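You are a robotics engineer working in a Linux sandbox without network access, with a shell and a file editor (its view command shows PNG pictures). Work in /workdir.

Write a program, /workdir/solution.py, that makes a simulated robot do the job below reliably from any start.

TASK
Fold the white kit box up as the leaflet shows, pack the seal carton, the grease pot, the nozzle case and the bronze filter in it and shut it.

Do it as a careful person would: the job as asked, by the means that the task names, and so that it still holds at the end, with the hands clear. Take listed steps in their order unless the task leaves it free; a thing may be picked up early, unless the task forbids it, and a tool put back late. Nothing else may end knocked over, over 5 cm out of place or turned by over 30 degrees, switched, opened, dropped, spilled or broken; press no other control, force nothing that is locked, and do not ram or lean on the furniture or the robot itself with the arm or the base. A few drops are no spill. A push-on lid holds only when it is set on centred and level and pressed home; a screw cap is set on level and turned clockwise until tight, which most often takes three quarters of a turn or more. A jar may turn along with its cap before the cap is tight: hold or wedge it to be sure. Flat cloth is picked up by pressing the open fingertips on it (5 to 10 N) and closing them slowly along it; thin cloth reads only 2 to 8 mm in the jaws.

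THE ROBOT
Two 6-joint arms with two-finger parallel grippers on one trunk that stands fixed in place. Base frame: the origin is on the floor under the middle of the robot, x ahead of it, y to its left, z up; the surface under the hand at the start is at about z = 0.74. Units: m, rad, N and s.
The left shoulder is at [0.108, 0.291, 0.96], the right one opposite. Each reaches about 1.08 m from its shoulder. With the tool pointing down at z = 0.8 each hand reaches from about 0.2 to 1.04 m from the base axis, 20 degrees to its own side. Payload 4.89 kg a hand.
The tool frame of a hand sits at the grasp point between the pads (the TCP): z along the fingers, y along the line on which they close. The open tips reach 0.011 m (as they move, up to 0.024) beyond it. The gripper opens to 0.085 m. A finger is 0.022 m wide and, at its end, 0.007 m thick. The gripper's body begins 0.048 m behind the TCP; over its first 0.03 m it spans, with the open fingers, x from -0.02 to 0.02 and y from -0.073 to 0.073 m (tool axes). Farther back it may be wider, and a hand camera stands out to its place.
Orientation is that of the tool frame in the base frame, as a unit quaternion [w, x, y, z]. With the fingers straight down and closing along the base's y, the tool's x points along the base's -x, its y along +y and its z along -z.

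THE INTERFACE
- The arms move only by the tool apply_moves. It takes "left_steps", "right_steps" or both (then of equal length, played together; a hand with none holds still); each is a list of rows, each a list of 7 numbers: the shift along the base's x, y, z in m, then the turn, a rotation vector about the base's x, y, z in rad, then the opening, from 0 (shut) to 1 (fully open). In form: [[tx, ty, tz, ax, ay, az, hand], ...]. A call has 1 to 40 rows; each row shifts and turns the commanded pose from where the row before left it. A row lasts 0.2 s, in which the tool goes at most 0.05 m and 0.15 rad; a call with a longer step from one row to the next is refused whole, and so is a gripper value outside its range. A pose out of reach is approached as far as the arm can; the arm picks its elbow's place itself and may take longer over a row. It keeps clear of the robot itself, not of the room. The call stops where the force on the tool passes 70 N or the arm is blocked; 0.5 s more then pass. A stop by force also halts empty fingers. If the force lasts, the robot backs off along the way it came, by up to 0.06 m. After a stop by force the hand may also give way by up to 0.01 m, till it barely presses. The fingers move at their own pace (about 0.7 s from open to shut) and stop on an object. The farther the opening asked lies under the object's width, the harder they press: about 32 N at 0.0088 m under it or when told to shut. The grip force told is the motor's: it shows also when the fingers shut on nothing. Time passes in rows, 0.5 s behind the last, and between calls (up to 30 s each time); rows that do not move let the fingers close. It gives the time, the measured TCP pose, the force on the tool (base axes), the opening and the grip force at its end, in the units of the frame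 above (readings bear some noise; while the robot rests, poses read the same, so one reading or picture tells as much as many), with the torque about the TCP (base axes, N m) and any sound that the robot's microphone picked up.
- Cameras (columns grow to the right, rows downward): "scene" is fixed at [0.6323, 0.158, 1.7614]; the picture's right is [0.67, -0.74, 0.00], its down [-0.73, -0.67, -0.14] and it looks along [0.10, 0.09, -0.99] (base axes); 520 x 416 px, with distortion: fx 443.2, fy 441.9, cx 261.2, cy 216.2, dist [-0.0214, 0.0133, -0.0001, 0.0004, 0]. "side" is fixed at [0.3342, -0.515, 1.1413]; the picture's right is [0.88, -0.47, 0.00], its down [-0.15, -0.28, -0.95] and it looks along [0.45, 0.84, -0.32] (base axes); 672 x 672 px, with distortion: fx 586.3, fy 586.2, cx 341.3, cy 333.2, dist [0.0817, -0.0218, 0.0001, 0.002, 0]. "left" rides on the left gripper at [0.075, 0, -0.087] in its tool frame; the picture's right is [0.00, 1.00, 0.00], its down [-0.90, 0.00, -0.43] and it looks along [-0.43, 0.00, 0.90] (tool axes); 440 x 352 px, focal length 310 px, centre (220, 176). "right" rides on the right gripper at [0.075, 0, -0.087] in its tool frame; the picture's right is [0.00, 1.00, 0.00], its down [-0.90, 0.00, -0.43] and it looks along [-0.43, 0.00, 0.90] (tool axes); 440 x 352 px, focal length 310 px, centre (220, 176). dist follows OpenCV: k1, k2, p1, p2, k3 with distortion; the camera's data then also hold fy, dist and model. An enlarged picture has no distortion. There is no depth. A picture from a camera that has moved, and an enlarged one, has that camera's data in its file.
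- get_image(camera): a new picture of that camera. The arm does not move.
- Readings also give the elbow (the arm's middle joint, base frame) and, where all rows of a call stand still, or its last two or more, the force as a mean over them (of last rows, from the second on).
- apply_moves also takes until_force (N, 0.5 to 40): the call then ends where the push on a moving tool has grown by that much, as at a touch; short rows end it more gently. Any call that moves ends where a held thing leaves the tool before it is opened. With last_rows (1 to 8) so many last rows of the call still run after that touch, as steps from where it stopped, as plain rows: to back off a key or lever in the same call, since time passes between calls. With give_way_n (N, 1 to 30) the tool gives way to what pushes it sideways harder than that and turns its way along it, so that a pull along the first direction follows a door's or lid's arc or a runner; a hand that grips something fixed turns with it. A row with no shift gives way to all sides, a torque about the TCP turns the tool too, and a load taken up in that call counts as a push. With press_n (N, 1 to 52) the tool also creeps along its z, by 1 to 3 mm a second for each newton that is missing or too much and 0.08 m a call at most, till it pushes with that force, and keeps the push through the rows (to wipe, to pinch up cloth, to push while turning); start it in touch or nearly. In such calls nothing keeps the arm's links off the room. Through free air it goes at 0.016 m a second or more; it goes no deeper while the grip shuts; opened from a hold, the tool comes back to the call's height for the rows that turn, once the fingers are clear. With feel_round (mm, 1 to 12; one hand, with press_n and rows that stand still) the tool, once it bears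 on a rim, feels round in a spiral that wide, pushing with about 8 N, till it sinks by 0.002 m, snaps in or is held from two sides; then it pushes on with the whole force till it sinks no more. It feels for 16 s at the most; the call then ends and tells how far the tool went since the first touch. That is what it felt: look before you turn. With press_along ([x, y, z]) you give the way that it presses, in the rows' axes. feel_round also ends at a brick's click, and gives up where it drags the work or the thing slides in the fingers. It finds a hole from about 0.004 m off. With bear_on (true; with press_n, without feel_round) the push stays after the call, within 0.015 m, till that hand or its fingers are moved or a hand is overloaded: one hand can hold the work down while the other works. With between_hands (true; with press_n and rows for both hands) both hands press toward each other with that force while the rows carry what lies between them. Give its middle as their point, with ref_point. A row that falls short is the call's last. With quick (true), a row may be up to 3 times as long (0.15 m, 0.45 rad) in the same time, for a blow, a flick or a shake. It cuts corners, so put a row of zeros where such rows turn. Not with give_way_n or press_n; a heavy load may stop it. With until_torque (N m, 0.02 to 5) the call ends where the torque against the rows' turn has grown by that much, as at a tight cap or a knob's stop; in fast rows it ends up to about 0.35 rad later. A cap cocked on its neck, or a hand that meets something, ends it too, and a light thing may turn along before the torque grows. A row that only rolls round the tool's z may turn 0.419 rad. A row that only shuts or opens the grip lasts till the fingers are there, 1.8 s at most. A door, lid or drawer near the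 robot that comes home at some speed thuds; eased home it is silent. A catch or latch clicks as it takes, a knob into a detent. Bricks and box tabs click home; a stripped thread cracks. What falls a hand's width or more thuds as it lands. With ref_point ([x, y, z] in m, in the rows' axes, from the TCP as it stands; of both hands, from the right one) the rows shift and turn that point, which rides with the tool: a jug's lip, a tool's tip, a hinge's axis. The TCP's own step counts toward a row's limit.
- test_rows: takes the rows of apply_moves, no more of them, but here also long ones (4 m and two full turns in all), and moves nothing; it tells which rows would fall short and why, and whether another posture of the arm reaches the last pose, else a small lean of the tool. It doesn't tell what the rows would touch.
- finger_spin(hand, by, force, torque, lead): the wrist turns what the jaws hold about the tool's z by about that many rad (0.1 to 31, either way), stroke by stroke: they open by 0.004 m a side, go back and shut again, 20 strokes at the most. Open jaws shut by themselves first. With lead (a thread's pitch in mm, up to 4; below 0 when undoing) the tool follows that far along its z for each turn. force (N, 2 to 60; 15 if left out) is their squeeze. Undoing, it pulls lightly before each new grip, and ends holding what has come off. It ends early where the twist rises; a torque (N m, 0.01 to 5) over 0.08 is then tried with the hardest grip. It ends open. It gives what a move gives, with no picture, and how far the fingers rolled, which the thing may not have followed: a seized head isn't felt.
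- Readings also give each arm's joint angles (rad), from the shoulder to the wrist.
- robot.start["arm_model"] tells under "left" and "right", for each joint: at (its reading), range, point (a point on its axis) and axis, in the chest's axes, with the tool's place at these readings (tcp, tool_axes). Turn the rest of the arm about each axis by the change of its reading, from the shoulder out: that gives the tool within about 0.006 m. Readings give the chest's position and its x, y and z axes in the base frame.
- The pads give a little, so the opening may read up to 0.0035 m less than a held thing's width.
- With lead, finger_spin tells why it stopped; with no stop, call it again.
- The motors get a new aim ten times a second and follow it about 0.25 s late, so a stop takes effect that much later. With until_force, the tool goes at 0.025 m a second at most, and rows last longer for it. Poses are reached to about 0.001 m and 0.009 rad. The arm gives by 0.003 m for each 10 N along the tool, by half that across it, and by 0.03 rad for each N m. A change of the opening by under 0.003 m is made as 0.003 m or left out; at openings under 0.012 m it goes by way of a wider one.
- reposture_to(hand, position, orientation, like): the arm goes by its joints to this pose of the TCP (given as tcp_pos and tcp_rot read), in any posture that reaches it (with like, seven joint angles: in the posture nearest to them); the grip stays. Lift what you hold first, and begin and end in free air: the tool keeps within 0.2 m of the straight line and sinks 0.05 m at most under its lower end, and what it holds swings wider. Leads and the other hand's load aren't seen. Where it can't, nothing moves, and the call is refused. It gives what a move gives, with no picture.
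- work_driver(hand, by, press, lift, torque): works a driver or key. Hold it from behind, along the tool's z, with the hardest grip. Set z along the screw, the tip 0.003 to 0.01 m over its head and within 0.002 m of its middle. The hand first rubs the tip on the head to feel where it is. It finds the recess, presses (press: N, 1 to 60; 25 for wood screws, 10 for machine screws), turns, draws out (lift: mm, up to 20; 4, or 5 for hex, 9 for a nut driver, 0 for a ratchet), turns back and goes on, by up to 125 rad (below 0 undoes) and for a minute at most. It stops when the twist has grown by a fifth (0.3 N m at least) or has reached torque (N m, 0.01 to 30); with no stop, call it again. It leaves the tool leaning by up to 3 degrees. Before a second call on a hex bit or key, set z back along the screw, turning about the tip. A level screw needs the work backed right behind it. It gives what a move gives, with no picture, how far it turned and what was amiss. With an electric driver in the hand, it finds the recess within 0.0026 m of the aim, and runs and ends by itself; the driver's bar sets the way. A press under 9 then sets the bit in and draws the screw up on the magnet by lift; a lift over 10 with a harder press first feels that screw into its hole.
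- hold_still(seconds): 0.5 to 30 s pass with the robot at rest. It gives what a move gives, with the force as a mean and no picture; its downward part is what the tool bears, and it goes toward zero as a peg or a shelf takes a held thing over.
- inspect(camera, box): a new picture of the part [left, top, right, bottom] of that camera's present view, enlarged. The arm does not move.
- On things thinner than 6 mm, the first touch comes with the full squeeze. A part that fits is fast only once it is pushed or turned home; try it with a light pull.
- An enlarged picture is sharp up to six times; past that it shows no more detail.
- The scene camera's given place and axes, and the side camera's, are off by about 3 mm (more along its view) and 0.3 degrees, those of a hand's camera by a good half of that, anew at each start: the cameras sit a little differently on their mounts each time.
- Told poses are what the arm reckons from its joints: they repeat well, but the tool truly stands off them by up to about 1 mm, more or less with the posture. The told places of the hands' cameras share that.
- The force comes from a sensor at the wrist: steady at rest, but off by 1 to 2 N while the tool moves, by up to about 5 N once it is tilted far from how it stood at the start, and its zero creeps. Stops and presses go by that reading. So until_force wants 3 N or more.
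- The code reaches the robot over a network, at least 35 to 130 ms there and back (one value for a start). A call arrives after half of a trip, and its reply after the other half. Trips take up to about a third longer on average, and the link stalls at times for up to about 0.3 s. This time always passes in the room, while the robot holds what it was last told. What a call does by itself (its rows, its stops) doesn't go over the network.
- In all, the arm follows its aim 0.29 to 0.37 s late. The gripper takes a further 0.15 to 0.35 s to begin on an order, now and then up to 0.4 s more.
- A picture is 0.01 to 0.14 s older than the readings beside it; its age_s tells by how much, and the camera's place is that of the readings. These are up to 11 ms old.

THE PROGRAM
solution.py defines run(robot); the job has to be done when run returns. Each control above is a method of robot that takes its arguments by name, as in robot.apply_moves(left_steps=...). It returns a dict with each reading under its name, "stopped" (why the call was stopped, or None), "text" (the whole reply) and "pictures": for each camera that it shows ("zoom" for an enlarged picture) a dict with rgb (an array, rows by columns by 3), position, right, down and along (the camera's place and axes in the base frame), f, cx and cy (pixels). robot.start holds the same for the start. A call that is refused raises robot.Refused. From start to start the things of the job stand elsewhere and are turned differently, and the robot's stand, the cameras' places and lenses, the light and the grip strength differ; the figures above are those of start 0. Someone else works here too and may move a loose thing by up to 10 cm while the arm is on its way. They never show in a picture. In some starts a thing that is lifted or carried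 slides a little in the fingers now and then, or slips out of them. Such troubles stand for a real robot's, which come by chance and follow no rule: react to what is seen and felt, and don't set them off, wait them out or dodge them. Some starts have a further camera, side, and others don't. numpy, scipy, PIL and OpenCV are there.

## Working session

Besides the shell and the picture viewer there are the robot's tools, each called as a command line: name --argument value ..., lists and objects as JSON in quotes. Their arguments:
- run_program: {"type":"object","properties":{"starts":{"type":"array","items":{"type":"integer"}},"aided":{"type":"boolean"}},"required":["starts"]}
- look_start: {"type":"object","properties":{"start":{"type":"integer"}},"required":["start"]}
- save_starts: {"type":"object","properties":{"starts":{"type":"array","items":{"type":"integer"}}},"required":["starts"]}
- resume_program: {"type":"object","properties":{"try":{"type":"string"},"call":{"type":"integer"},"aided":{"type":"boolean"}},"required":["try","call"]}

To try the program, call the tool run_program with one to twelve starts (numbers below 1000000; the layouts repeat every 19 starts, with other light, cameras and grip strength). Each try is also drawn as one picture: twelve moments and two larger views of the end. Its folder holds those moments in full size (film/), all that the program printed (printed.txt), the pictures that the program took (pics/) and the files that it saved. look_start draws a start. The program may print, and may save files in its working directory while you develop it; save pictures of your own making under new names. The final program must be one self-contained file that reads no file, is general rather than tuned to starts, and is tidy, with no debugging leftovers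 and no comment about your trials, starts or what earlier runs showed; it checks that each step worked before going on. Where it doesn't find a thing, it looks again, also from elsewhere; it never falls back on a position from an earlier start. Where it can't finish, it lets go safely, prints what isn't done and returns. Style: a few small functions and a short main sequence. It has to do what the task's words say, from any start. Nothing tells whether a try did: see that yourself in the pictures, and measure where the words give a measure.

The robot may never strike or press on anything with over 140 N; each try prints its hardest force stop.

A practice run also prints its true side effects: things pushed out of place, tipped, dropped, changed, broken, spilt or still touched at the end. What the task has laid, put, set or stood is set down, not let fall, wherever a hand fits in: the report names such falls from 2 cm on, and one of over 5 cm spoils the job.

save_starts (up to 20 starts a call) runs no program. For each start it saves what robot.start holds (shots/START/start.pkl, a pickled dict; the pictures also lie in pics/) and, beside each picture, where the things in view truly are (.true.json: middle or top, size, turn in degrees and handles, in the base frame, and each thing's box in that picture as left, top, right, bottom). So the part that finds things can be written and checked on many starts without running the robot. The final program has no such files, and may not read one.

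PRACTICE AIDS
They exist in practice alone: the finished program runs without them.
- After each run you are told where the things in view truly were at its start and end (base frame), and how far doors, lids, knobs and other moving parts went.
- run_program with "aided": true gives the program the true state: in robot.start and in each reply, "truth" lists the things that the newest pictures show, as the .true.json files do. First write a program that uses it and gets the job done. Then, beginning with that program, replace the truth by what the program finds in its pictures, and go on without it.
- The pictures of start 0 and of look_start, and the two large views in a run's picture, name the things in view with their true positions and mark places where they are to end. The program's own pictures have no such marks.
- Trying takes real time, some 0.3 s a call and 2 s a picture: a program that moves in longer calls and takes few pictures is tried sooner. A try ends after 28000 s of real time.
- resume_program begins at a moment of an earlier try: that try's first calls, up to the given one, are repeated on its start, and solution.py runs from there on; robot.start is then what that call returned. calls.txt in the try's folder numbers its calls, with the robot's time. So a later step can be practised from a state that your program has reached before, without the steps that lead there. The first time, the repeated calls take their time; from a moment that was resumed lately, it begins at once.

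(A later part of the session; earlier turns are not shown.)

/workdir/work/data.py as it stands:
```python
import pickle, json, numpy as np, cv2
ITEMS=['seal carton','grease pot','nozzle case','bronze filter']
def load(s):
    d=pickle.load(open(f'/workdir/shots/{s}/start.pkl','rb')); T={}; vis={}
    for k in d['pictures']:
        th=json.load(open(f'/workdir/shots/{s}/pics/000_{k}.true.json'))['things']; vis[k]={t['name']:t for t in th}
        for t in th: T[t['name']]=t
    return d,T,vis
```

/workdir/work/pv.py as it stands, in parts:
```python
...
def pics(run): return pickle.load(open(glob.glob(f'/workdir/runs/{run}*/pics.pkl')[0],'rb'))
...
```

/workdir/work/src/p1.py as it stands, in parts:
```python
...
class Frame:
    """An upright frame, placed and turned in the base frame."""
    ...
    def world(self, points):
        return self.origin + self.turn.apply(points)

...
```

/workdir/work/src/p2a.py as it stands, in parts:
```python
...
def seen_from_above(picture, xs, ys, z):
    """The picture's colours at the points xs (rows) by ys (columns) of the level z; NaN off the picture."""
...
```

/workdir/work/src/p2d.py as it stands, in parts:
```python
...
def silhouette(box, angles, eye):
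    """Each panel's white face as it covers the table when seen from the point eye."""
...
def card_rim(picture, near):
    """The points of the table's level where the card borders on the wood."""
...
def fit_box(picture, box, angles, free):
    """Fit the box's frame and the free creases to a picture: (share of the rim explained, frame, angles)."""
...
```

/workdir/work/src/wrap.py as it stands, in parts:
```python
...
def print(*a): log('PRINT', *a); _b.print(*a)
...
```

```bash
cd /workdir/work/src; cat p4.py; cat wrap.py d2.py; cat ../mk.sh
```

```text
# ---------------------------------------------------------------- folding

FRONT_EYE = (-60, -15, 400)  # from here the front wall shows against the table


def underside(angle, radius):
    """A point (out, up) from a crease on the outer face of its flap."""
    return radius * unit(angle) + 1.5 * unit(angle - 90) + [0, 1.5]


def push(job, hand, flap, cam, points, step=10):
    """Lead the near lower edge of the upright closed fingers through points (out, up) from a crease."""
    half = 6.5 if cam else 11
    job.arms.move({hand: [flap.tip(out + half, 0, up, cam) for out, up in points]}, step=step)


def peel(job, hand, flap, cam, length, bite=18, to=52, sag=0):
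    """Raise a flat flap: press the fingers' back against its edge, and swing the edge up by friction."""
    arms = job.arms
    push(job, hand, flap, cam, [(length + 6, 30)], step=40)
    zero = arms.force(hand)

    def pressure():
        return flap.turn.inv().apply(arms.force(hand) - zero)[0]

    on_table = arms.lower(hand, flap.tip(length + 12.5, 0, -3 - (sag == 0) * 7, cam))
    level = flap.local(arms.tips(hand))[2] - 0.3 * on_table
    require(level < 2, "a fingertip did not land beside the flap")
    out = length - 3
    for _ in range(5):
        push(job, hand, flap, cam, [(out, level)], step=3)
        if pressure() > bite - 2:
            break
        out -= min(5, (bite - pressure()) / 2.5)
    edge = flap.local(arms.tips(hand))[0] - 6.5
    require(pressure() > bite - 4 and abs(edge - length) < 7, "the flap's edge is not felt")
    arc = [(edge - min(sag, 0.07 * a)) * unit(a) + [out - edge, level] for a in np.linspace(0, to, 14)[1:]]
    push(job, hand, flap, cam, arc, step=4)
    require(pressure() > 2.5, "the flap slipped off the fingers")


def take_hold(job, hand, hover, holder):
    """Bring a hand to its hover pose, and hold the card down with the other."""
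    job.arms.travel({hand: hover, OTHER[hand]: raised(holder, HIGH)})
    hold_down(job, OTHER[hand], holder)


def side_up(job, hand):
    look(job, hand + " side")
    return job.angle(hand + " side") > 84


def fold_side(job, hand):
    """Card springs back, so the side is bent nearly flat and held there a while."""
    s, flap = SIGN[hand], job.box.sub(0, 86.5 * SIGN[hand], 90 * SIGN[hand])
    take_hold(job, hand, flap.tip(60, 0, 90, 90 * s), job.box.tip(0, -43 * s, 5, -90 * s, 17, gap=42))
    if job.angle(hand + " side") < 17:
        peel(job, hand, flap, 90 * s, 43.5)
    push(job, hand, flap, 90 * s, [(52, 34)])
    push(job, hand, flap, 0, [(54, 34), (54, 12 if job.angle(hand + " side") > 30 else 12)], step=40)
    push(job, hand, flap, 0, [(28, 14)] + [underside(a, 33) for a in (60, 75, 90, 105, 120, 135, 145, 158)])
    job.arms.wait(10)
    push(job, hand, flap, 0, [underside(a, 33) for a in (140, 120, 100, 80, 60)] + [(30, 30)])
    job.angles[hand + " side"] = 90
    lift(job, *HANDS)


def ears_in(job, hand):
    look(job, hand + " side", hand + " front ear", hand + " back ear")
    return min(job.angle(hand + " front ear"), job.angle(hand + " back ear")) > 55


def fold_ears(job, hand):
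    """Sweep each ear of a side round its crease, then set the side upright."""
    arms, box, s = job.arms, job.box, SIGN[hand]
    take_hold(job, hand, box.tip(-94, 135 * s, 90, 90 * s), box.tip(0, -43 * s, 5, -90 * s, 17, gap=42))
    for ear, end in ((hand + " front ear", -1), (hand + " back ear", 1)):
        def at(along, inward, z):
            return box.tip(end * (66 + along), s * (86.5 - inward), z, 90 * s)

        def arc(*angles):
            return [at(*38 * unit(a), 11 + np.interp(a, [0, 70, 103, 138], [0, 3, 3, 1])) for a in angles]

        if job.angle(ear) <= 55:
            arms.move({hand: [at(28, -48, 65), at(28, -48, 11)]})
            arms.move({hand: arc(-30, -10, 10, 30, 50, 70, 90, 110, 125, 151, 151)}, step=15)
            arms.move({hand: arc(120, 95, 70, 40) + [at(32, 26, 65)]}, step=30)
            job.angles[ear] = 86
    arms.move({hand: [box.tip(0, 118 * s, z, 90 * s) for z in (65, 25)]})
    arms.move({hand: [box.tip(0, y * s, 25, 90 * s) for y in (96.5, 96.5, 96.5, 118)]}, step=8)
    lift(job, *HANDS)


def front_locked(job):
    look(job, *["front wall"] * job.clicked, eye=FRONT_EYE)
    return job.clicked and job.angle("front wall") > 84


def roll_front_wall(job):
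    """Raise the front flap and curl its inner wall over the ears; it springs half back."""
    arms, box = job.arms, job.box
    flap = box.sub(-69, 0, 180)
    if job.angle("front wall") < 17:
        peel(job, "right", flap, 90, 91.5, bite=13, to=70, sag=2.5)
        job.angles["front wall"] = 32
        push(job, "right", flap, 90, [(50, 76), (75, 60), (105, 60)])
    arms.move({"right": box.tip(-178, -10, 28, -90)})
    arms.move({"right": [box.tip(-82 - 90 * unit(a)[0], -10, 90 * unit(a)[1] - 21, -90) for a in (37, 50, 65, 80)]}, step=12)
    curl = [(-80, 72, 3), (-66, 71, 6), (-54, 66, 10), (-43, 59, 10), (-32, 56, 10), (-23, 55, 10), (-25, 54, 10),
            (-27, 53, 10), (-29, 52, 10), (-29, 47, 10), (-29, 42, 10), (-30, 36, 10), (-32, 31, 10), (-35, 26, 10),
            (-37, 20, 5), (-40, 16, 0)]
    arms.move({"right": [box.tip(x, -10, z, -90, roll=-tilt) for x, z, tilt in curl]}, step=4)
    arms.wait(4)
    arms.move({"right": [box.tip(x, -10, z, -90, roll=-10) for x, z in ((-25, 25), (-25, 60), (-50, 100))]}, step=10)
    job.angles.update({"front wall": 51, "wall top": 56, "inner wall": 34})


def squeeze_front_wall(job):
    """Slip the open fingers down over the curled wall and close them on its two layers."""
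    arms = job.arms

    def astride(x, z, tilt, gap):
        return job.box.tip(x, -10, z, -90, roll=-tilt, gap=gap, beside=(0, gap / 2))

    arms.move({"right": [astride(-106, 90, 25, 68)] * 5 + [astride(-106, 30, 25, 68)]}, step=20)
    for way in [(-88, 34, 25, 68), (-72, 38, 25, 55), (-71, 38, 25, 40), (-71, 36, 15, 40), (-71, 30, 10, 39),
                (-71, 22, 6, 37), (-71, 14, 3, 34), (-71, 7, 0, 33)]:
        arms.move({"right": [astride(*way)] * 3}, step=8)
    lift(job, "left", height=90)
    for gap in (27, 22, 17, 11):
        arms.move({"right": [astride(-71, 7, 0, gap)] * 4})
    thickness = arms.grip("right", 0)
    arms.move({"right": raised(arms.aim["right"], -4)}, step=2)
    arms.grip("right", 30)
    lift(job, "right", height=70)
    require(7 < thickness < 12, "the inner wall did not come down")
    job.angles.update({"front wall": 90, "wall top": 90, "inner wall": 90})


def fold_front_wall(job):
    """Roll the front wall over the ears, then press on its top until the tabs click."""
    arms, box = job.arms, job.box
    if job.angle("front wall") <= 84:
        take_hold(job, "right", box.tip(-178, 0, HIGH, -90), box.tip(22, 5, 8, 45, 30))
        roll_front_wall(job)
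        squeeze_front_wall(job)
    for y in (0, 45, -45):
        arms.travel({"right": [box.tip(-62, y, 70, -90)] * 4, "left": [box.tip(60, 200, HIGH, 90)] * 4})
        arms.move({"right": [box.tip(-62, y, z, -90) for z in (50, 35, 35, 35, 55)]}, step=2)
        if "click" in arms.reading["text"]:
            job.clicked = True
            break
    lift(job, "right")


def wing_up(job, hand):
    look(job, hand + " wing")
    return job.angle(hand + " wing") > 88


def fold_wing(job, hand):
    """The wing is pressed flat on the lid, from where it springs back to just past upright."""
    arms, s, flap = job.arms, SIGN[hand], job.box.sub(180, 82 * SIGN[hand], 90 * SIGN[hand])
    take_hold(job, hand, flap.tip(52, 0, 70, 90 * s), job.box.tip(180, -45 * s, 5, -90 * s, 17, gap=42))
    again = job.angle(hand + " wing") > 70
    if job.angle(hand + " wing") < 17:
        peel(job, hand, flap, 90 * s, 35.5)
    push(job, hand, flap, 90 * s, [(46, 30)])
    push(job, hand, flap, 0, [(46, 30), (46, 10)], step=40)
    push(job, hand, flap, 0, [(22, 11)] + [underside(a, 25) for a in range(60, 166, 15)])
    arms.move({hand: [arms.aim[hand]] * (40 if again else 10)}, press_n=22)
    push(job, hand, flap, 0, [underside(a, 25) for a in range(150, 69, -20)] + [(25, 30), (25, 60)])
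    job.angles[hand + " wing"] = 95
    lift(job, *HANDS, height=90)


def tuck_up(job):
    look(job, "tuck")
    return job.angle("tuck") > 42


def fold_tuck(job):
    """The tuck is creased only lightly: its spring against the front wall is what keeps the lid shut."""
    flap = job.box.sub(240, 0)
    take_hold(job, "left", flap.tip(48, 0, 65, 90), job.box.tip(185, -10, 8, -135, 30))
    if job.angle("tuck") < 17:
        peel(job, "left", flap, 90, 35.5)
    push(job, "left", flap, 90, [(42, 30), (42, 10)], step=40)
    push(job, "left", flap, 90, [(22, 11)] + [underside(a, 25) for a in range(60, 121, 15)])
    push(job, "left", flap, 90, [underside(a, 25) for a in (100, 80, 60)] + [(35, 30), (35, 60)])
    job.angles["tuck"] = 56
    lift(job, *HANDS, height=70)


def lid_up(job):
    look(job, "back wall", "lid")
    return job.angle("back wall") > 30


def raise_lid(job):
    """Take the left wing, and swing the back wall upright by it for a while."""
    arms, box = job.arms, job.box

    def on_wing(wall, slope, gap, back=0):
        x, z = [69, 1.5] + 44 * unit(wall) + 37 * unit(slope) + 14 * unit(slope + 90) + back * unit(slope + 60)
        return box.tip(x, 80.5, z, 180, slope - 30, 4, gap)

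    wall, slope = job.angle("back wall"), job.angle("back wall") + job.angle("lid")
    take_hold(job, "left", on_wing(wall, slope, 30, 80), box.tip(20, -4, 8, -135, 25))
    arms.move({"left": on_wing(wall, slope, 30)}, step=20)
    require(arms.grip("left", 0) > 0.5, "the wing is not between the fingers")
    arms.move({"left": [on_wing(a, 0.82 * a, 0) for a in np.linspace(wall, 88, 10)]}, step=6, turn=4)
    arms.wait(5)
    arms.move({"left": [on_wing(a, 75, 0) for a in (75, 60, 50)]}, step=8, turn=4)
    arms.grip("left", 30)
    arms.move({"left": on_wing(50, 75, 30, 60)})
    job.angles.update({"back wall": 41, "lid": 5})
    lift(job, "right")
    lift(job, "left", height=200)


# ---------------------------------------------------------------- shutting

def lid_shut(job):
    if job.angle("back wall") < 70:
        look(job, "back wall", "lid", eye=FRONT_EYE)
        return False
    look(job, "lid", eye=(-40, 200, 300), lean=25)
    return job.angle("lid") > 87


def shut_lid(job):
    """The left hand brings the lid over and pins its crease; the right one steadies the box, then feeds the tuck in."""
    arms, box = job.arms, job.box

    def before(x, z):
        return box.tip(x, 0, z, 180, 30, beside=(-11, 0))

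    def behind(x, z, lean=0):
        return box.tip(x, 0, z, 180, -lean, beside=(11, 0))

    def on_crease(slope, deep):
        x, z = [70, 45.5 - deep] + 5 * unit(180 - slope) + 1.5 * unit(90 - slope)
        return box.tip(x, 0, z, 180, -slope)

    arms.travel({"right": [before(-64, 100)] * 2, "left": [box.tip(150, 40, 230, 180), behind(240, 200)]})
    touch(job, "right", before(-64, 44))
    arms.move({"right": raised(arms.aim["right"], -9), "left": behind(235, 90)})
    arms.move({"left": [behind(*way) for way in [(200, 100), (160, 122), (130, 135), (100, 143), (70, 145), (35, 135),
                                                 (15, 105, 5), (25, 75, 12), (42, 60, 20)]]}, step=10)
    arms.move({"left": [on_crease(22, 0), on_crease(22, 10)]}, step=4)
    job.angles.update({"back wall": 90, "lid": 70})
    arms.move({"right": raised(arms.aim["right"], 12)}, step=4)
    arms.travel({"right": [before(-100, 60), before(-100, 100), before(-76, 100)]})
    arms.move({"right": [before(-64, 83), before(-56, 77), before(-48, 74)]}, step=3)
    arms.move({"right": [before(-47, 68), before(-48, 62), before(-50, 56)],
               "left": [on_crease(slope, 10) for slope in (19, 16, 13)]}, step=2)
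    arms.move({"left": on_crease(9, 12)}, step=2, turn=1)
    arms.move({"right": [before(-80, 62), before(-100, 120)]}, step=20)
    arms.move({"left": on_crease(3, 12)}, step=2, turn=1)
    arms.move({"right": [box.tip(-35, 0, z, 180, 30) for z in (100, 70)]})
    arms.move({"right": box.tip(-35, 0, 51, 180, 30)}, step=3)
    arms.move({"left": [raised(arms.aim["left"], 14), box.tip(100, 0, 140, 180)]}, step=10)
    job.angles.update({"lid": 90, "tuck": 90})
    lift(job, "right")


# ---------------------------------------------------------------- the job

def achieve(job, what, done, act, *args, tries=3):
    """Look, and act until what is seen shows the step done."""
    for tries_left in range(tries, -1, -1):
        try:
            if done(job, *args):
                return
            if tries_left:
                act(job, *args)
        except Setback as trouble:
            print(f"Trouble ({what}): {trouble}.")
            let_go(job)
    raise Setback(what)


def run(robot):
    job = Job(robot)
    try:
        feel_table(job)
        achieve(job, "set the parts aside", parts_aside, set_a_part_aside, tries=9)
        achieve(job, "slide the blank into place", blank_in_place, slide_blank, tries=7)
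        calibrate(job)
        for hand in ("right", "left"):
            achieve(job, f"fold the {hand} side up", side_up, fold_side, hand)
        for hand in ("right", "left"):
            achieve(job, f"fold the {hand} ears in", ears_in, fold_ears, hand)
        achieve(job, "lock the front wall", front_locked, fold_front_wall)
        for hand in ("right", "left"):
            achieve(job, f"fold the {hand} wing up", wing_up, fold_wing, hand)
        achieve(job, "fold the tuck up", tuck_up, fold_tuck)
        achieve(job, "raise the lid", lid_up, raise_lid)
        for part in PARTS:
            achieve(job, f"pack the {part.name}", packed, pack, part, tries=5)
        achieve(job, "shut the lid", lid_shut, shut_lid)
        print("The box is folded, packed and shut.")
    except Setback as trouble:
        print(f"Not done: {trouble}, and all that follows it.")
    job.arms.travel(job.rest())


# ======== development wrapper (not part of the final program) ========
import pickle as _pickle, inspect as _inspect, builtins as _b, traceback as _tb
_log = open('log.txt', 'w')
def log(*a): _log.write(' '.join(map(str, a)) + '\n'); _log.flush()
def print(*a): log('PRINT', *a); _b.print(*a)
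_SH = {'left front ear':'LFE','right front ear':'RFE','left back ear':'LBE','right back ear':'RBE','left side':'LS','right side':'RS','front wall':'FW','wall top':'WT','inner wall':'IW','back wall':'BW','right lid wing':'RW','left lid wing':'LW','lid flap':'TK','lid':'LID'}
class Spy:
    def __init__(s, robot):
        s.robot, s.start, s.Refused, s.T, s.n, s.pics, s.last = robot, robot.start, robot.Refused, {}, 0, [], {}
        s.note(robot.start)
    def note(s, r):
        for t in r.get('truth', []) or []: s.T[t['name']] = t
    def __getattr__(s, name):
        def call(**kw):
            r = getattr(s.robot, name)(**kw); s.n += 1; s.note(r)
            who = '<'.join([f.function for f in _inspect.stack()[1:8] if f.function not in ('move','picture','run','<module>','_run_code','_run_module_code','run_path','call','<lambda>')][:3])
            out = '%d %.0fs %s' % (s.n, r.get('time_s', 0), who)
            if name in ('get_image', 'inspect'):
                for k, p in r['pictures'].items(): s.pics.append((s.n, who, k, p, {t['name']: t for t in r.get('truth', []) or []}))
                out += ' PIC%d %s' % (len(s.pics) - 1, kw['camera'])
            t = s.T.get('white kit box')
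            F = Frame(t['centre'][0] * 1000, t['centre'][1] * 1000, 740, t['yaw'] + 90) if t else Frame(0, 0, 740)
            for h in HANDS:
                if h + '_steps' in kw:
                    R = Rotation.from_quat(np.roll(r[h + '_tcp_rot'], -1)); g = r[h + '_finger_gap'] * 1000
                    out += ' %s(%.0f %.0f %.1f)F(%.0f %.0f %.0f)g%.0f' % (h[0].upper(), *F.local(np.array(r[h + '_tcp_pos']) * 1000 + R.apply([0, 0, finger_length(g)])), *F.turn.inv().apply(r[h + '_ft_force']), g)
            now = {_SH.get(n[14:], n): '%.0f' % x['now'] for n, x in s.T.items() if 'now' in x}
            if t: now['box'] = '(%.0f,%.0f,%.0f,t%.0f)' % (t['centre'][0] * 1000, t['centre'][1] * 1000, wrap(t['yaw'] + 90), t['tilt'])
            for n in ('seal carton', 'grease pot', 'nozzle case', 'bronze filter'):
                if n in s.T: x = s.T[n]; now[n.split()[1]] = '(%.0f,%.0f,%.0f,y%.0f,t%.0f)' % (*(np.array(x['centre']) * 1000 - [0, 0, 740]), x['yaw'], x['tilt'])
            out += ' | ' + ' '.join('%s=%s' % (k, v) for k, v in now.items() if s.last.get(k, '0').replace('-0', '0') != v.replace('-0', '0')); s.last = now
            if r.get('stopped'): out += ' STOP:' + ('touch' if 'changed by' in r['stopped'] else r['stopped'][:110])
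            ex = [l[:110] for l in r.get('text', '').split('\n') if l and not l.startswith(('left_', 'right_', 'time_s', 'chest', 'left joints', 'right joints', 'stop', 'the call', 'picture'))]
            log(out, *(ex if name == 'apply_moves' else []))
            return r
        return call
_run = run
def run(robot):
    spy = Spy(robot)
    try: (dev if 'dev' in globals() else _run)(spy)
    except Exception: print(_tb.format_exc()[-900:])
    _pickle.dump(spy.pics, open('pics.pkl', 'wb'))


_achieve = achieve
def achieve(job, what, *a, **k):
    log('==', what)
    try: _achieve(job, what, *a, **{**k, 'tries': k.get('tries', 1)})
    finally: _pickle.dump((job.table.origin, job.front, job.row, job.box and (job.box.origin, job.box.heading), job.angles, job.offset), open('state_%d.pkl' % job.arms.robot.n, 'wb'))
    if what == STOP_AFTER: raise Setback('dev stop')
#!/bin/bash
# dev build: program + optional dev snippet + logging wrapper
cd /workdir/work/src; cat p1.py p2a.py p2b.py p2d.py p3.py p4.py $1 wrap.py > /workdir/solution.py; python3 -m py_compile /workdir/solution.py && python3 -m pyflakes /workdir/solution.py 2>/dev/null | head; rm -rf /workdir/__pycache__
```

```bash
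cd /workdir; cat work/src/p2a.py work/src/p2b.py work/src/p2d.py; ls runs | tail -5; ls runs/052_start19
```

```text
# ---------------------------------------------------------------- pictures

def seen_from_above(picture, xs, ys, z):
    """The picture's colours at the points xs (rows) by ys (columns) of the level z; NaN off the picture."""
    points = np.dstack([*np.meshgrid(xs, ys, indexing="ij"), np.full((len(xs), len(ys)), z)])
    axes = np.transpose([picture[name] for name in ("right", "down", "along")])
    u, v, depth = np.moveaxis((points / 1000 - picture["position"]) @ axes, 2, 0)
    u, v = u / np.maximum(depth, 1e-3), v / np.maximum(depth, 1e-3)
    k1, k2, p1, p2, k3 = picture.get("dist", [0] * 5)
    r2 = np.minimum(u * u + v * v, 1)
    swell = 1 + r2 * (k1 + r2 * (k2 + r2 * k3))
    column = picture["cx"] + picture["f"] * (u * swell + 2 * p1 * u * v + p2 * (r2 + 2 * u * u))
    row = picture["cy"] + picture.get("fy", picture["f"]) * (v * swell + 2 * p2 * u * v + p1 * (r2 + 2 * v * v))
    return cv2.remap(np.float32(picture["rgb"]), np.float32(column - 0.5), np.float32(row - 0.5),
                     cv2.INTER_LINEAR, borderValue=(np.nan,) * 3)


def ramp(value, low, high):
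    return np.nan_to_num(np.clip((value - low) / (high - low), 0, 1))


def materials(picture, xs, ys, z):
    """Maps, from 0 to 1, of the wood, the card and each part's colour. The wood sets the white balance."""
    pixels = np.float32(picture["rgb"][::3, ::3]).reshape(-1, 3)
    pixels = pixels[(pixels[:, 2] < 0.78 * pixels[:, 0]) & (pixels.mean(axis=1) > 50)]
    gain = WOOD / np.median(pixels, axis=0) if len(pixels) else 1
    r, g, b = np.moveaxis(seen_from_above(picture, xs, ys, z) * gain + 4, 2, 0)
    cool, light = np.log(b / r) + 0.54, ramp(r + g + b, 0, 1000)
    orange = ramp(r - g - 0.44 * (r - b), 4, 12) * ramp(r - b, 15, 35) * ramp((g - b) - 0.15 * (r - b), 0, 8)
    bronze = ramp(-cool, 0.12, 0.25) * (1 - orange) * ramp(r - g, 5, 15)
    green, blue = ramp(g - np.maximum(r, b), 4, 14), ramp(b - np.maximum(r, g), 10, 25)
    plain = 1 - np.max([orange, bronze, green, blue], axis=0)
    return {"wood": ramp(-cool, -0.34, -0.14) * ramp(light, 0.15, 0.22) * plain,
            "card": ramp(cool, 0.14, 0.34) * ramp(light, 0.33, 0.42) * plain,
            "orange": orange, "bronze": bronze, "green": green, "blue": blue, "light": light}


def shape(part, heading, grown=0):
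    """A part's outline, filled, in cells of 1 mm."""
    x, y = np.mgrid[-44:45, -44:45]
    if part.length == part.width:
        return np.float32(np.hypot(x, y) <= part.width / 2 + grown)
    along, across = np.abs([x * c + y * s for c, s in (unit(heading), unit(heading + 90))])
    return np.float32((along <= part.length / 2 + grown) & (across <= part.width / 2 + grown))


def average(image, kernel):
    return cv2.filter2D(np.float32(image), -1, kernel / kernel.sum())[44:-44, 44:-44]


def match_part(part, picture, near, span=20):
    """How well, from 0 to 1, a part shows within span of the frame near, and its frame."""
    xs, ys = (c + np.arange(-span - 44, span + 45) for c in near.origin[:2])
    seen = materials(picture, xs, ys, near.origin[2] + part.shows_at)
    colour, ground = seen[part.colour], seen["wood"] + seen["card"]
    best = 0, near
    for heading in range(0, 180 if part.length > part.width else 1, 4):
        body, rim = shape(part, heading), shape(part, heading) - shape(part, heading, -3)
        around = shape(part, heading, 9) - shape(part, heading, 2)
        score = average(cv2.dilate(colour, np.ones((3, 3))), rim) * (1 + average(ground - colour, around)) / 2
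        if part.bore:
            bore, ring = shape(part, heading, part.bore / 2 - part.width / 2 - 2), shape(part, heading, -1.5)
            ring -= shape(part, heading, part.bore / 2 - part.width / 2 + 1)
            shade = 1 - average(seen["light"], bore) / (average(seen["light"], ring) + 0.01)
            score *= ramp(np.maximum(shade, average(ground, bore)), -0.1, 0.25) * ramp(average(seen["light"], ring), 0.18, 0.3)
        else:
            score *= average(colour + seen["card"], body)
        i, j = np.unravel_index(score.argmax(), score.shape)
        if score[i, j] > best[0]:
            best = score[i, j], Frame(xs[i + 44], ys[j + 44], near.origin[2], heading)
    return best


def spot_part(part, pictures, table):
    """The best match for a part among the patches of its colour in some pictures."""
    matches = [(0, None)]
    for picture in pictures:
        patches = materials(picture, CHART_X, CHART_Y, table + part.shows_at)[part.colour] > 0.5
        stats = cv2.connectedComponentsWithStats(np.uint8(patches))[2][1:]
        matches += [match_part(part, picture, Frame(CHART_X[top + h // 2], CHART_Y[left + w // 2], table))
                    for left, top, w, h, area in stats if 25 < area < 1200]
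    return max(matches, key=lambda match: match[0])


# ---------------------------------------------------------------- the box in pictures

def blank_panels():
    """Each panel of the flat blank: its parent, a point of its crease, its outward heading, its outline."""
    def strip(x0, half0, x1, half1):
        return [(x0, half0), (x1, half1), (x1, -half1), (x0, -half0)]

    panels = {"base": (None, (0, 0), 0, strip(-69, 86.5, 69, 86.5)),
              "front wall": ("base", (-69, 0), 180, strip(-69, 88, -112, 88)),
              "wall top": ("front wall", (-112, 0), 180, strip(-112, 88, -119, 84)),
              "inner wall": ("wall top", (-119, 0), 180, strip(-119, 84, -160, 81)),
              "back wall": ("base", (69, 0), 0, strip(69, 87, 112.3, 87)),
              "lid": ("back wall", (112.3, 0), 0, strip(112.3, 82.5, 240, 82.5)),
              "tuck": ("lid", (240, 0), 0, strip(240, 77, 275, 65.5))}
    for hand, s in SIGN.items():
        for name, parent, crease, out, corners in [
            ("side", "base", (0, 86.5), 90, [(-66.3, 86.5), (66.3, 86.5), (66.3, 129.7), (-66.3, 129.7)]),
            ("front ear", hand + " side", (-66, 0), 180,
             [(-66, 90), (-121.4, 90), (-121.4, 118), (-102, 127.7), (-66, 127.7)]),
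            ("back ear", hand + " side", (66, 0), 0,
             [(66, 90), (116, 90), (116, 118), (96.5, 127.7), (66, 127.7)]),
            ("tab", "inner wall", (-160, 0), 180, [(-160, 30), (-163, 32), (-163, 64), (-160, 66)]),
            ("wing", "lid", (0, 82), 90,
             [(118.7, 82), (125, 95.5), (142, 109.5), (157, 117), (220.5, 117), (233.5, 82)]),
        ]:
            panels[hand + " " + name] = parent, np.multiply(crease, (1, s)), out * s, np.multiply(corners, (1, s))
    return panels


PANELS = blank_panels()


def folded(name, points, angles):
    """Where points of a panel of the flat blank are once the creases stand at these angles."""
    while name:
        parent, crease, out, _ = PANELS[name]
        if angles.get(name):
            pivot = np.array([*crease, 1.5])
            points = pivot + Rotation.from_rotvec([*unit(out - 90) * angles[name], 0], degrees=True).apply(points - pivot)
        name = parent
    return points


def silhouette(box, angles, eye):
    """Each panel's white face as it covers the table when seen from the point eye."""
    faces = []
    for name, (_, _, _, corners) in PANELS.items():
        flat = np.array([(*corner, z) for z in (0, 3) for corner in corners])
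        under, over = np.split(box.world(folded(name, flat, angles)), 2)
        face = over if (over[0] - under[0]) @ (eye - over[0]) > 0 else under
        faces.append(eye[:2] + (face - eye)[:, :2] * (eye[2] - box.origin[2]) / (eye[2] - face[:, 2:]))
    return faces


def outside_by(points, faces):
    """How far points lie outside the union of some convex faces."""
    distances = []
    for face in faces:
        normals = (np.roll(face, -1, axis=0) - face) @ [[0, -1], [1, 0]]
        normals *= np.sign(normals[0] @ (face[0] - face.mean(axis=0))) / np.linalg.norm(normals, axis=1)[:, None]
        distances.append((points @ normals.T - (face * normals).sum(axis=1)).max(axis=1))
    return np.min(distances, axis=0)


def card_rim(picture, near):
    """The points of the table's level where the card borders on the wood."""
    xs, ys = (c + np.arange(-330, 330.0) for c in near.world([55, 0, 0])[:2])
    seen = materials(picture, xs, ys, near.origin[2])
    contours = cv2.findContours(np.uint8(seen["card"] > 0.5), cv2.RETR_EXTERNAL, cv2.CHAIN_APPROX_NONE)[0]
    j, i = np.vstack([np.zeros((0, 2), int)] + [c[:, 0] for c in contours if len(c) > 300]).T
    bordering = cv2.dilate(cv2.erode(seen["wood"], np.ones((3, 3))), np.ones((9, 9)))[i, j] > 0.7
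    return np.c_[xs[i], ys[j]][bordering]


def fit_box(picture, box, angles, free):
    """Fit the box's frame and the free creases to a picture: (share of the rim explained, frame, angles)."""
    eye, rim = np.array(picture["position"]) * 1000, card_rim(picture, box)
    rim = rim[outside_by(rim, silhouette(box, angles, eye) + silhouette(box, {}, eye)) < 20]
    if len(rim) < 200:
        return 0, box, angles

    def state(v):
        return box.sub(*v[:3]), {**angles, **dict(zip(free, v[5:]))}

    def misfit(v):  # v: shift, turn, blur of the rim, the picture's scale error in %, creases
        return outside_by(rim + (rim - eye[:2]) * v[4] / 100, silhouette(*state(v), eye)) - v[3]

    v = np.array([0, 0, 0, 0.5, 0] + [angles.get(name, 0) for name in free], float)
    for scale in (5, 2, 0.7):
        for k in range(5, len(v)):
            trials = np.array([np.r_[v[:k], angle, v[k + 1:]] for angle in (v[k], *range(0, 111, 5))])
            costs = np.array([np.minimum(abs(misfit(trial)), 2 * scale).sum() for trial in trials])
            v = trials[costs.argmin() if costs.min() < costs[0] - 20 * scale else 0]
        v = least_squares(lambda u: np.r_[misfit(u), 0.1 * (u - v), [u[3] - 0.5, u[4] / 4] * 20], v,
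                          loss="cauchy", f_scale=scale, xtol=1e-3).x
    return (np.mean(abs(misfit(v)) < 2.5), *state(v))


def footprint(box, angles, xs, ys, names=PANELS):
    """Which of the cells xs by ys lie under these panels."""
    cells = np.zeros((len(xs), len(ys)), np.uint8)
    for name, face in zip(PANELS, silhouette(box, angles, box.world([0, 0, 1e5]))):
        if name in names:
            cv2.fillConvexPoly(cells, np.int32(np.round((face - [xs[0], ys[0]])[:, ::-1] / (xs[1] - xs[0]))), 1)
    return cells


def spot_box(pictures, angles, table):
    """The frame in which the box's footprint best matches the card in some pictures."""
    views = [materials(picture, CHART_X[::2], CHART_Y[::2], table) for picture in pictures]
    card = np.float32(np.clip(sum(seen["card"] - seen["wood"] for seen in views), -1, 1))
    cells, margin, best = np.arange(-300, 301, 4), np.ones((9, 9)), (-np.inf, None)
    for heading in range(-180, 180, 3):
        under = np.float32(footprint(Frame(0, 0, 0, heading), angles, cells, cells))
        kernel = 2 * under - 0.8 * cv2.erode(under, margin) - cv2.dilate(under, margin)
        score = cv2.filter2D(card, -1, kernel, borderType=cv2.BORDER_CONSTANT)
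        i, j = np.unravel_index(score.argmax(), score.shape)
        if score[i, j] > best[0]:
            best = score[i, j], Frame(CHART_X[2 * i], CHART_Y[2 * j], table, heading)
    return best[1]


051_start30
051_start32
051_start35
052_start19
052_start26
calls.txt
film
film.png
log.txt
pics
pics.pkl
printed.txt
solution.py
state_118.pkl
state_145.pkl
state_166.pkl
state_184.pkl
state_202.pkl
state_80.pkl
```

```bash
cd /workdir; cut -c1-200 runs/052_start26/log.txt | grep -v "travel<view\|PIC" | tail -45
```

```text
== slide the blank into place
   fit 1.00 (645.4 77.4 -11.40) {}
60 140s travel<slide_blank<achieve L(-12 93 127.9)F(0 -0 -1)g0 R(37 -90 126.7)F(-1 -1 1)g0 | 
61 141s touch<slide_blank<achieve L(-12 92 51.7)F(-0 -0 -1)g0 | 
62 144s lower<touch<slide_blank L(-12 92 6.1)F(0 -0 -0)g0 |  STOP:touch
63 145s touch<slide_blank<achieve R(38 -91 52.0)F(-1 -0 1)g0 | 
64 148s lower<touch<slide_blank R(39 -91 6.4)F(-1 -1 2)g0 |  STOP:touch
65 152s slide_blank<achieve<achieve L(-48 102 5.9)F(4 -3 10)g0 R(13 -78 6.2)F(1 -5 11)g0 | LBE=1 box=(555,156,-3,t0)
66 154s travel<lift<slide_blank L(-50 103 115.4)F(0 0 -2)g0 R(12 -77 115.4)F(-1 0 -0)g0 | 
   fit 0.99 (553.6 157.6 -3.25) {}
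69 160s travel<slide_blank<achieve L(-6 96 127.3)F(-0 -0 -1)g0 R(33 -92 127.2)F(-0 -1 1)g0 | 
70 161s touch<slide_blank<achieve L(-5 94 51.8)F(-0 -1 -1)g0 | 
71 164s lower<touch<slide_blank L(-4 94 6.2)F(0 -0 1)g0 |  STOP:touch
72 165s touch<slide_blank<achieve R(32 -92 51.9)F(-0 -0 1)g0 | 
73 168s lower<touch<slide_blank R(32 -92 6.5)F(-0 0 2)g0 |  STOP:touch
74 169s slide_blank<achieve<achieve L(-12 94 5.7)F(5 -1 10)g0 R(28 -91 6.2)F(3 -3 10)g0 | RBE=1 box=(531,168,-1,t0)
75 171s travel<lift<slide_blank L(-14 95 115.6)F(0 0 -2)g0 R(27 -91 115.0)F(-1 -0 1)g0 | box=(530,168,-1,t0)
   fit 0.99 (528.5 169.1 -1.03) {}
78 177s travel<slide_blank<achieve L(-3 94 127.3)F(0 -0 -1)g0 R(30 -92 126.2)F(-1 -0 1)g0 | 
79 178s touch<slide_blank<achieve L(-5 94 52.4)F(0 -0 -1)g0 | 
80 181s lower<touch<slide_blank L(-4 94 6.1)F(-0 0 -0)g0 |  STOP:touch
81 182s touch<slide_blank<achieve R(31 -92 52.3)F(-1 -1 2)g0 | 
82 185s lower<touch<slide_blank R(31 -92 6.4)F(-1 -0 2)g0 |  STOP:touch
83 187s slide_blank<achieve<achieve L(-6 94 5.8)F(5 -1 10)g0 R(31 -92 6.1)F(3 -1 10)g0 | box=(526,169,-1,t0)
84 189s travel<lift<slide_blank L(-7 94 115.9)F(-0 -1 -2)g0 R(30 -92 115.3)F(-1 -1 0)g0 | box=(525,169,-1,t0)
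   fit 0.99 (524.2 170.4 -0.65) {}
   fit 1.00 (525.8 168.4 -0.58) {}
   fit 0.99 (524.0 170.3 -0.63) {}
== fold the right side up
   fit 0.98 (525.0 169.1 -0.62) {'right side': np.float64(29.4)}
93 209s travel<take_hold<fold_side L(-0 43 125.0)F(-0 -1 -0)g42 R(1 -146 89.3)F(0 -0 0)g0 | 
94 210s touch<hold_down<take_hold L(-0 43 50.8)F(-1 -0 0)g42 | 
95 213s lower<touch<hold_down L(-0 43 5.6)F(-1 -1 2)g42 |  STOP:touch
96 215s hold_down<take_hold<fold_side L(0 43 5.0)F(-3 -1 29)g45 | 
97 217s push<fold_side<achieve R(0 -145 34.4)F(0 -0 -0)g0 | 
98 221s push<fold_side<achieve R(0 -151 12.5)F(1 -0 0)g0 | 
99 224s push<fold_side<achieve R(0 -67 16.5)F(0 0 1)g0 | 
100 234s wait<fold_side<achieve | 
101 237s push<fold_side<achieve R(0 -127 30.8)F(0 0 1)g0 | 
102 239s travel<lift<fold_side L(-1 43 98.8)F(-1 -1 -1)g42 R(0 -127 112.8)F(0 -0 -0)g0 |  STOP:stopped in row 3 (left hand): the held thing left the tool; the commanded pose is now the measured one
PRINT Trouble (fold the right side up): stopped in row 3 (left hand): the held thing left the tool; the commanded pose is now the measured one.
103 240s travel<lift<let_go L(-1 43 120.0)F(-0 -0 -1)g42 R(0 -127 123.6)F(0 1 -1)g0 | 
   fit 0.99 (525.1 169.6 -0.70) {'right side': np.float64(2.0)}
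PRINT Not done: fold the right side up, and all that follows it.
106 247s travel<_run_module_as_main L(-77 190 220.2)F(0 -0 0)g0 R(-68 -390 219.4)F(-0 0 0)g0 | 
```

```bash
cd /workdir/work; cat t_box.py | head -50; cat pv.py; grep -n "PIC" ../runs/052_start26/log.txt | tail -6 | cut -c1-150
```

```text
exec(''.join(open(f'src/{n}.py').read() for n in ('p1','p2c','p2a','p2b','p2d')))
from pv import pics
from data import *
import time
def draw(pic,box,angles,k=1.6):
    xs,ys=(c+np.arange(-260,260,1/k) for c in box.world([55,0,0])[:2]); ys=ys[int(80*k):-int(80*k)]
    im=np.nan_to_num(seen_from_above(pic,xs,ys,box.origin[2])).astype(np.uint8).copy()
    for f in silhouette(box,angles,np.array(pic['position'])*1000): cv2.polylines(im,[np.int32(np.round((f-[xs[0],ys[0]])[:,::-1]*k*16))],True,(255,0,0),1,cv2.LINE_AA,4)
    for p in card_rim(pic,box):
        i,j=np.round((p-[xs[0],ys[0]])*k).astype(int)
        if 0<=i<len(xs) and 0<=j<len(ys): im[i,j]=(0,0,255)
    return np.ascontiguousarray(im[::-1,::-1])
if __name__=='__main__':
    ims=[]
    for r in (19,22,26,30,32,35):
        P=pics(f'051_start{r}'); t=P[0][4]['white kit box']; c=np.array(t['centre'])*1000; h=t['yaw']+90
        t0=time.time(); b=spot_box([p[3] for p in P[:4]],{},740); t1=time.time()
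        out='%d coarse %s %.0f (%.1fs)'%(r,(b.origin-c)[:2].round(),wrap(b.heading-h),t1-t0)
        for i in (0,4,5):
            t0=time.time(); q,f,a=fit_box(P[i][3],b,{}); out+=' | q%.2f %s %.2f'%(q,(f.origin-c)[:2].round(1),wrap(f.heading-h))
        print(out,'%.1fs'%(time.time()-t0))
        if r in (22,26): ims.append(draw(P[5][3],f,{}))
    cv2.imwrite('a.png',np.hstack(ims)[...,::-1])
    for s in range(19):
        d,T,vis=load(s); t=T['white kit box']; c=np.array(t['centre'])*1000; b=spot_box(list(d['pictures'][k] for k in ('scene',)),{},740)
        print(s,(b.origin-c)[:2].round(),round(wrap(b.heading-t['yaw']-90)),end='; ')
import pickle,sys,glob,cv2,numpy as np
def pics(run): return pickle.load(open(glob.glob(f'/workdir/runs/{run}*/pics.pkl')[0],'rb'))
if __name__=='__main__':
    w=int(sys.argv[1]); ims=[]
    for a in sys.argv[2:]:
        run,idx=a.split(':'); P=pics(run)
        for i in (map(int,idx.split(',')) if idx else range(len(P))):
            if i>=len(P): continue
            im=cv2.resize(P[i][3]['rgb'],(w,w*4//5),interpolation=cv2.INTER_AREA).copy(); cv2.putText(im,f'{run[-2:]}:{i}',(3,14),0,.5,(255,255,0)); ims.append(im)
    n=max(1,1600//w)
    while len(ims)%n and len(ims)>n: ims.append(ims[0]*0)
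    cv2.imwrite('/workdir/work/a.png',np.vstack([np.hstack(ims[i:i+n]) for i in range(0,len(ims),n)])[...,::-1])
88:77 0s view<look<blank_in_place PIC20 left | 
98:86 0s view<look<blank_in_place PIC21 left | 
101:88 0s view<look<calibrate PIC22 left | 
104:90 0s view<look<calibrate PIC23 left | 
108:92 0s view<look<side_up PIC24 left | 
123:105 0s view<look<side_up PIC25 left | 
```

```bash
cd /workdir/work; cat > lib.py <<'E'
exec(''.join(open(f'/workdir/work/src/{n}.py').read() for n in ('p1','p2a','p2b','p2d')))
from pv import pics
import time
def draw(pic,box,angles,k=1.6):
    xs,ys=(c+np.arange(-260,260,1/k) for c in box.world([55,0,0])[:2]); ys=ys[int(80*k):-int(80*k)]
    im=np.nan_to_num(seen_from_above(pic,xs,ys,box.origin[2])).astype(np.uint8).copy()
    for f in silhouette(box,angles,np.array(pic['position'])*1000): cv2.polylines(im,[np.int32(np.round((f-[xs[0],ys[0]])[:,::-1]*k*16))],True,(255,0,0),1,cv2.LINE_AA,4)
    for p in card_rim(pic,box):
        i,j=np.round((p-[xs[0],ys[0]])*k).astype(int)
        if 0<=i<len(xs) and 0<=j<len(ys): im[i,j]=(0,0,255)
    return np.ascontiguousarray(im[::-1,::-1])
def tbox(T):
    t=T['white kit box']; return Frame(t['centre'][0]*1000,t['centre'][1]*1000,740,t['yaw']+90)
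E
cat > t1.py <<'E'
exec(open('lib.py').read())
P=pics('052_start26'); ims=[]
b=Frame(525,169.5,739,-0.6)
for i in (24,25):
    q,f,a=fit_box(P[i][3],b,{},['right side']); print(q,f.origin,f.heading,a, P[i][3]['position'])
    ims.append(draw(P[i][3],f,a))
cv2.imwrite('a.png',np.hstack(ims)[...,::-1])
E
python3 t1.py
```

```text
0.988399071925754 [524.04132693 170.08151014 739.        ] -0.6032747911775382 {'right side': np.float64(0.8923968876467859)} [0.5796 0.1552 1.1397]
0.9883720930232558 [524.0244356  170.46782344 739.        ] -0.6759751607443274 {'right side': np.float64(-0.5306281955208778)} [0.5808 0.1536 1.1397]
```

View /workdir/work/a.png

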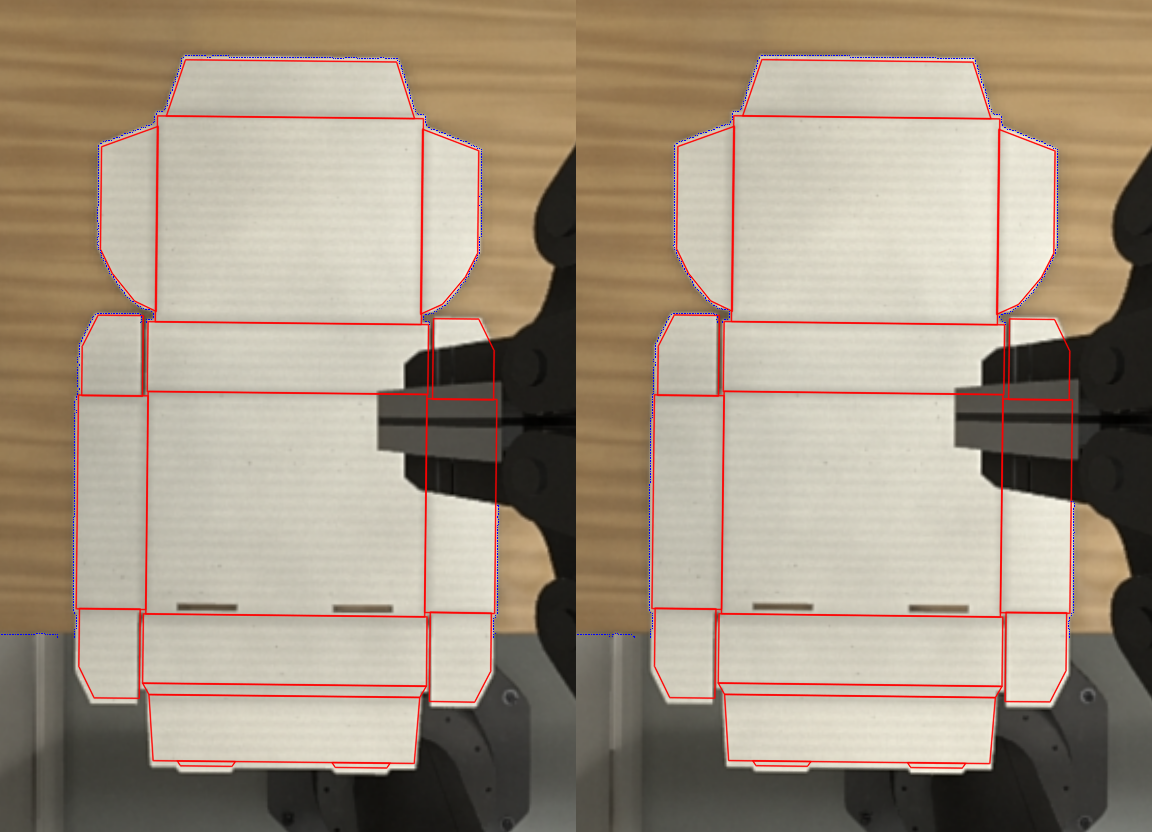

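```bash
cd /workdir/work; python3 pv.py 400 052_start19:1,22,23,24,25,26,28,30; grep "PIC\|fit" ../runs/052_start19/log.txt | tail -32 | cut -c1-190; cut -c1-200 ../runs/052_start19/log.txt | grep -v "travel<view\|PIC" | grep -A22 "== slide"
```

```text
91 0s view<look<blank_in_place PIC27 left | 
   fit 0.42 (623.7 166.4 -2.90) {}
93 0s view<chart<look PIC28 right | 
95 0s view<chart<look PIC29 left | 
97 0s view<chart<look PIC30 left | 
98 0s look<blank_in_place<achieve PIC31 scene | 
100 0s view<look<blank_in_place PIC32 left | 
   fit 0.96 (648.9 179.2 -9.56) {}
109 0s view<look<blank_in_place PIC33 left | 
   fit 0.96 (631.5 173.3 -4.08) {}
118 0s view<look<blank_in_place PIC34 left | 
   fit 0.96 (627.5 171.6 -2.32) {}
120 0s view<look<calibrate PIC35 left | 
   fit 0.96 (629.0 173.4 -2.33) {}
122 0s view<look<calibrate PIC36 left | 
   fit 0.96 (627.8 171.6 -2.32) {}
124 0s view<look<side_up PIC37 left | 
   fit 0.96 (628.3 172.5 -2.33) {'right side': np.float64(0.2)}
145 0s view<look<side_up PIC38 left | 
   fit 0.89 (629.7 174.4 -2.01) {'right side': np.float64(91.9)}
147 0s view<look<side_up PIC39 left | 
   fit 0.90 (629.7 174.6 -2.02) {'left side': np.float64(0.1)}
166 0s view<look<side_up PIC40 left | 
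   fit 0.79 (629.4 173.3 -2.23) {'left side': np.float64(88.8)}
168 0s view<look<ears_in PIC41 left | 
   fit 0.87 (629.7 173.4 -2.26) {'right side': np.float64(91.6), 'right front ear': np.float64(-89.3), 'right back ear': np.float64(-1.2)}
184 0s view<look<ears_in PIC42 left | 
   fit 0.83 (629.5 173.9 -2.25) {'right side': np.float64(53.4), 'right front ear': np.float64(96.0), 'right back ear': np.float64(86.0)}
186 0s view<look<ears_in PIC43 left | 
   fit 0.91 (630.2 174.3 -2.41) {'left side': np.float64(89.8), 'left front ear': np.float64(0.0), 'left back ear': np.float64(-22.5)}
202 0s view<look<ears_in PIC44 left | 
   fit 0.83 (629.6 174.1 -2.31) {'left side': np.float64(89.9), 'left front ear': np.float64(139.5), 'left back ear': np.float64(86.0)}
== slide the blank into place
   fit 1.00 (765.7 196.4 -15.52) {}
83 200s travel<slide_blank<achieve L(-14 91 126.5)F(0 -0 2)g0 R(41 -92 125.9)F(0 1 0)g0 | 
84 201s touch<slide_blank<achieve L(-14 89 51.7)F(-0 -0 2)g0 | 
85 204s lower<touch<slide_blank L(-14 89 5.4)F(1 -0 3)g0 | box=(767,198,-15,t0) STOP:touch
86 205s touch<slide_blank<achieve R(43 -92 51.6)F(1 1 1)g0 | 
87 207s lower<touch<slide_blank R(43 -93 6.5)F(1 1 2)g0 |  STOP:touch
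88 212s slide_blank<achieve<achieve L(-51 74 5.6)F(3 2 11)g0 R(34 -96 6.3)F(4 2 8)g0 | RFE=1 RBE=1 box=(651,180,-9,t0)
89 213s travel<lift<slide_blank L(-52 74 113.7)F(0 0 2)g0 R(33 -96 114.4)F(1 1 -0)g0 | box=(650,180,-9,t0)
   fit 0.42 (623.7 166.4 -2.90) {}
   fit 0.96 (648.9 179.2 -9.56) {}
101 234s travel<slide_blank<achieve L(-9 91 126.8)F(1 -0 2)g0 R(37 -93 126.3)F(0 1 1)g0 | 
102 235s touch<slide_blank<achieve L(-10 91 51.2)F(0 -0 2)g0 | 
103 238s lower<touch<slide_blank L(-10 91 5.5)F(0 0 3)g0 | box=(651,180,-9,t0) STOP:touch
104 239s touch<slide_blank<achieve R(36 -93 51.4)F(0 1 1)g0 | 
105 242s lower<touch<slide_blank R(36 -93 6.5)F(1 1 2)g0 |  STOP:touch
106 243s slide_blank<achieve<achieve L(-23 88 5.2)F(5 2 12)g0 R(38 -93 6.2)F(3 1 8)g0 | box=(633,174,-4,t0)
107 245s travel<lift<slide_blank L(-24 87 114.1)F(0 -0 2)g0 R(37 -94 114.4)F(0 1 -0)g0 | 
   fit 0.96 (631.5 173.3 -4.08) {}
110 252s travel<slide_blank<achieve L(-6 92 126.6)F(-0 0 2)g0 R(33 -94 126.2)F(0 0 0)g0 | 
111 253s touch<slide_blank<achieve L(-6 92 50.8)F(1 -0 2)g0 | 
112 256s lower<touch<slide_blank L(-6 92 5.5)F(1 0 3)g0 |  STOP:touch
113 257s touch<slide_blank<achieve R(33 -93 50.2)F(1 1 0)g0 | 
```

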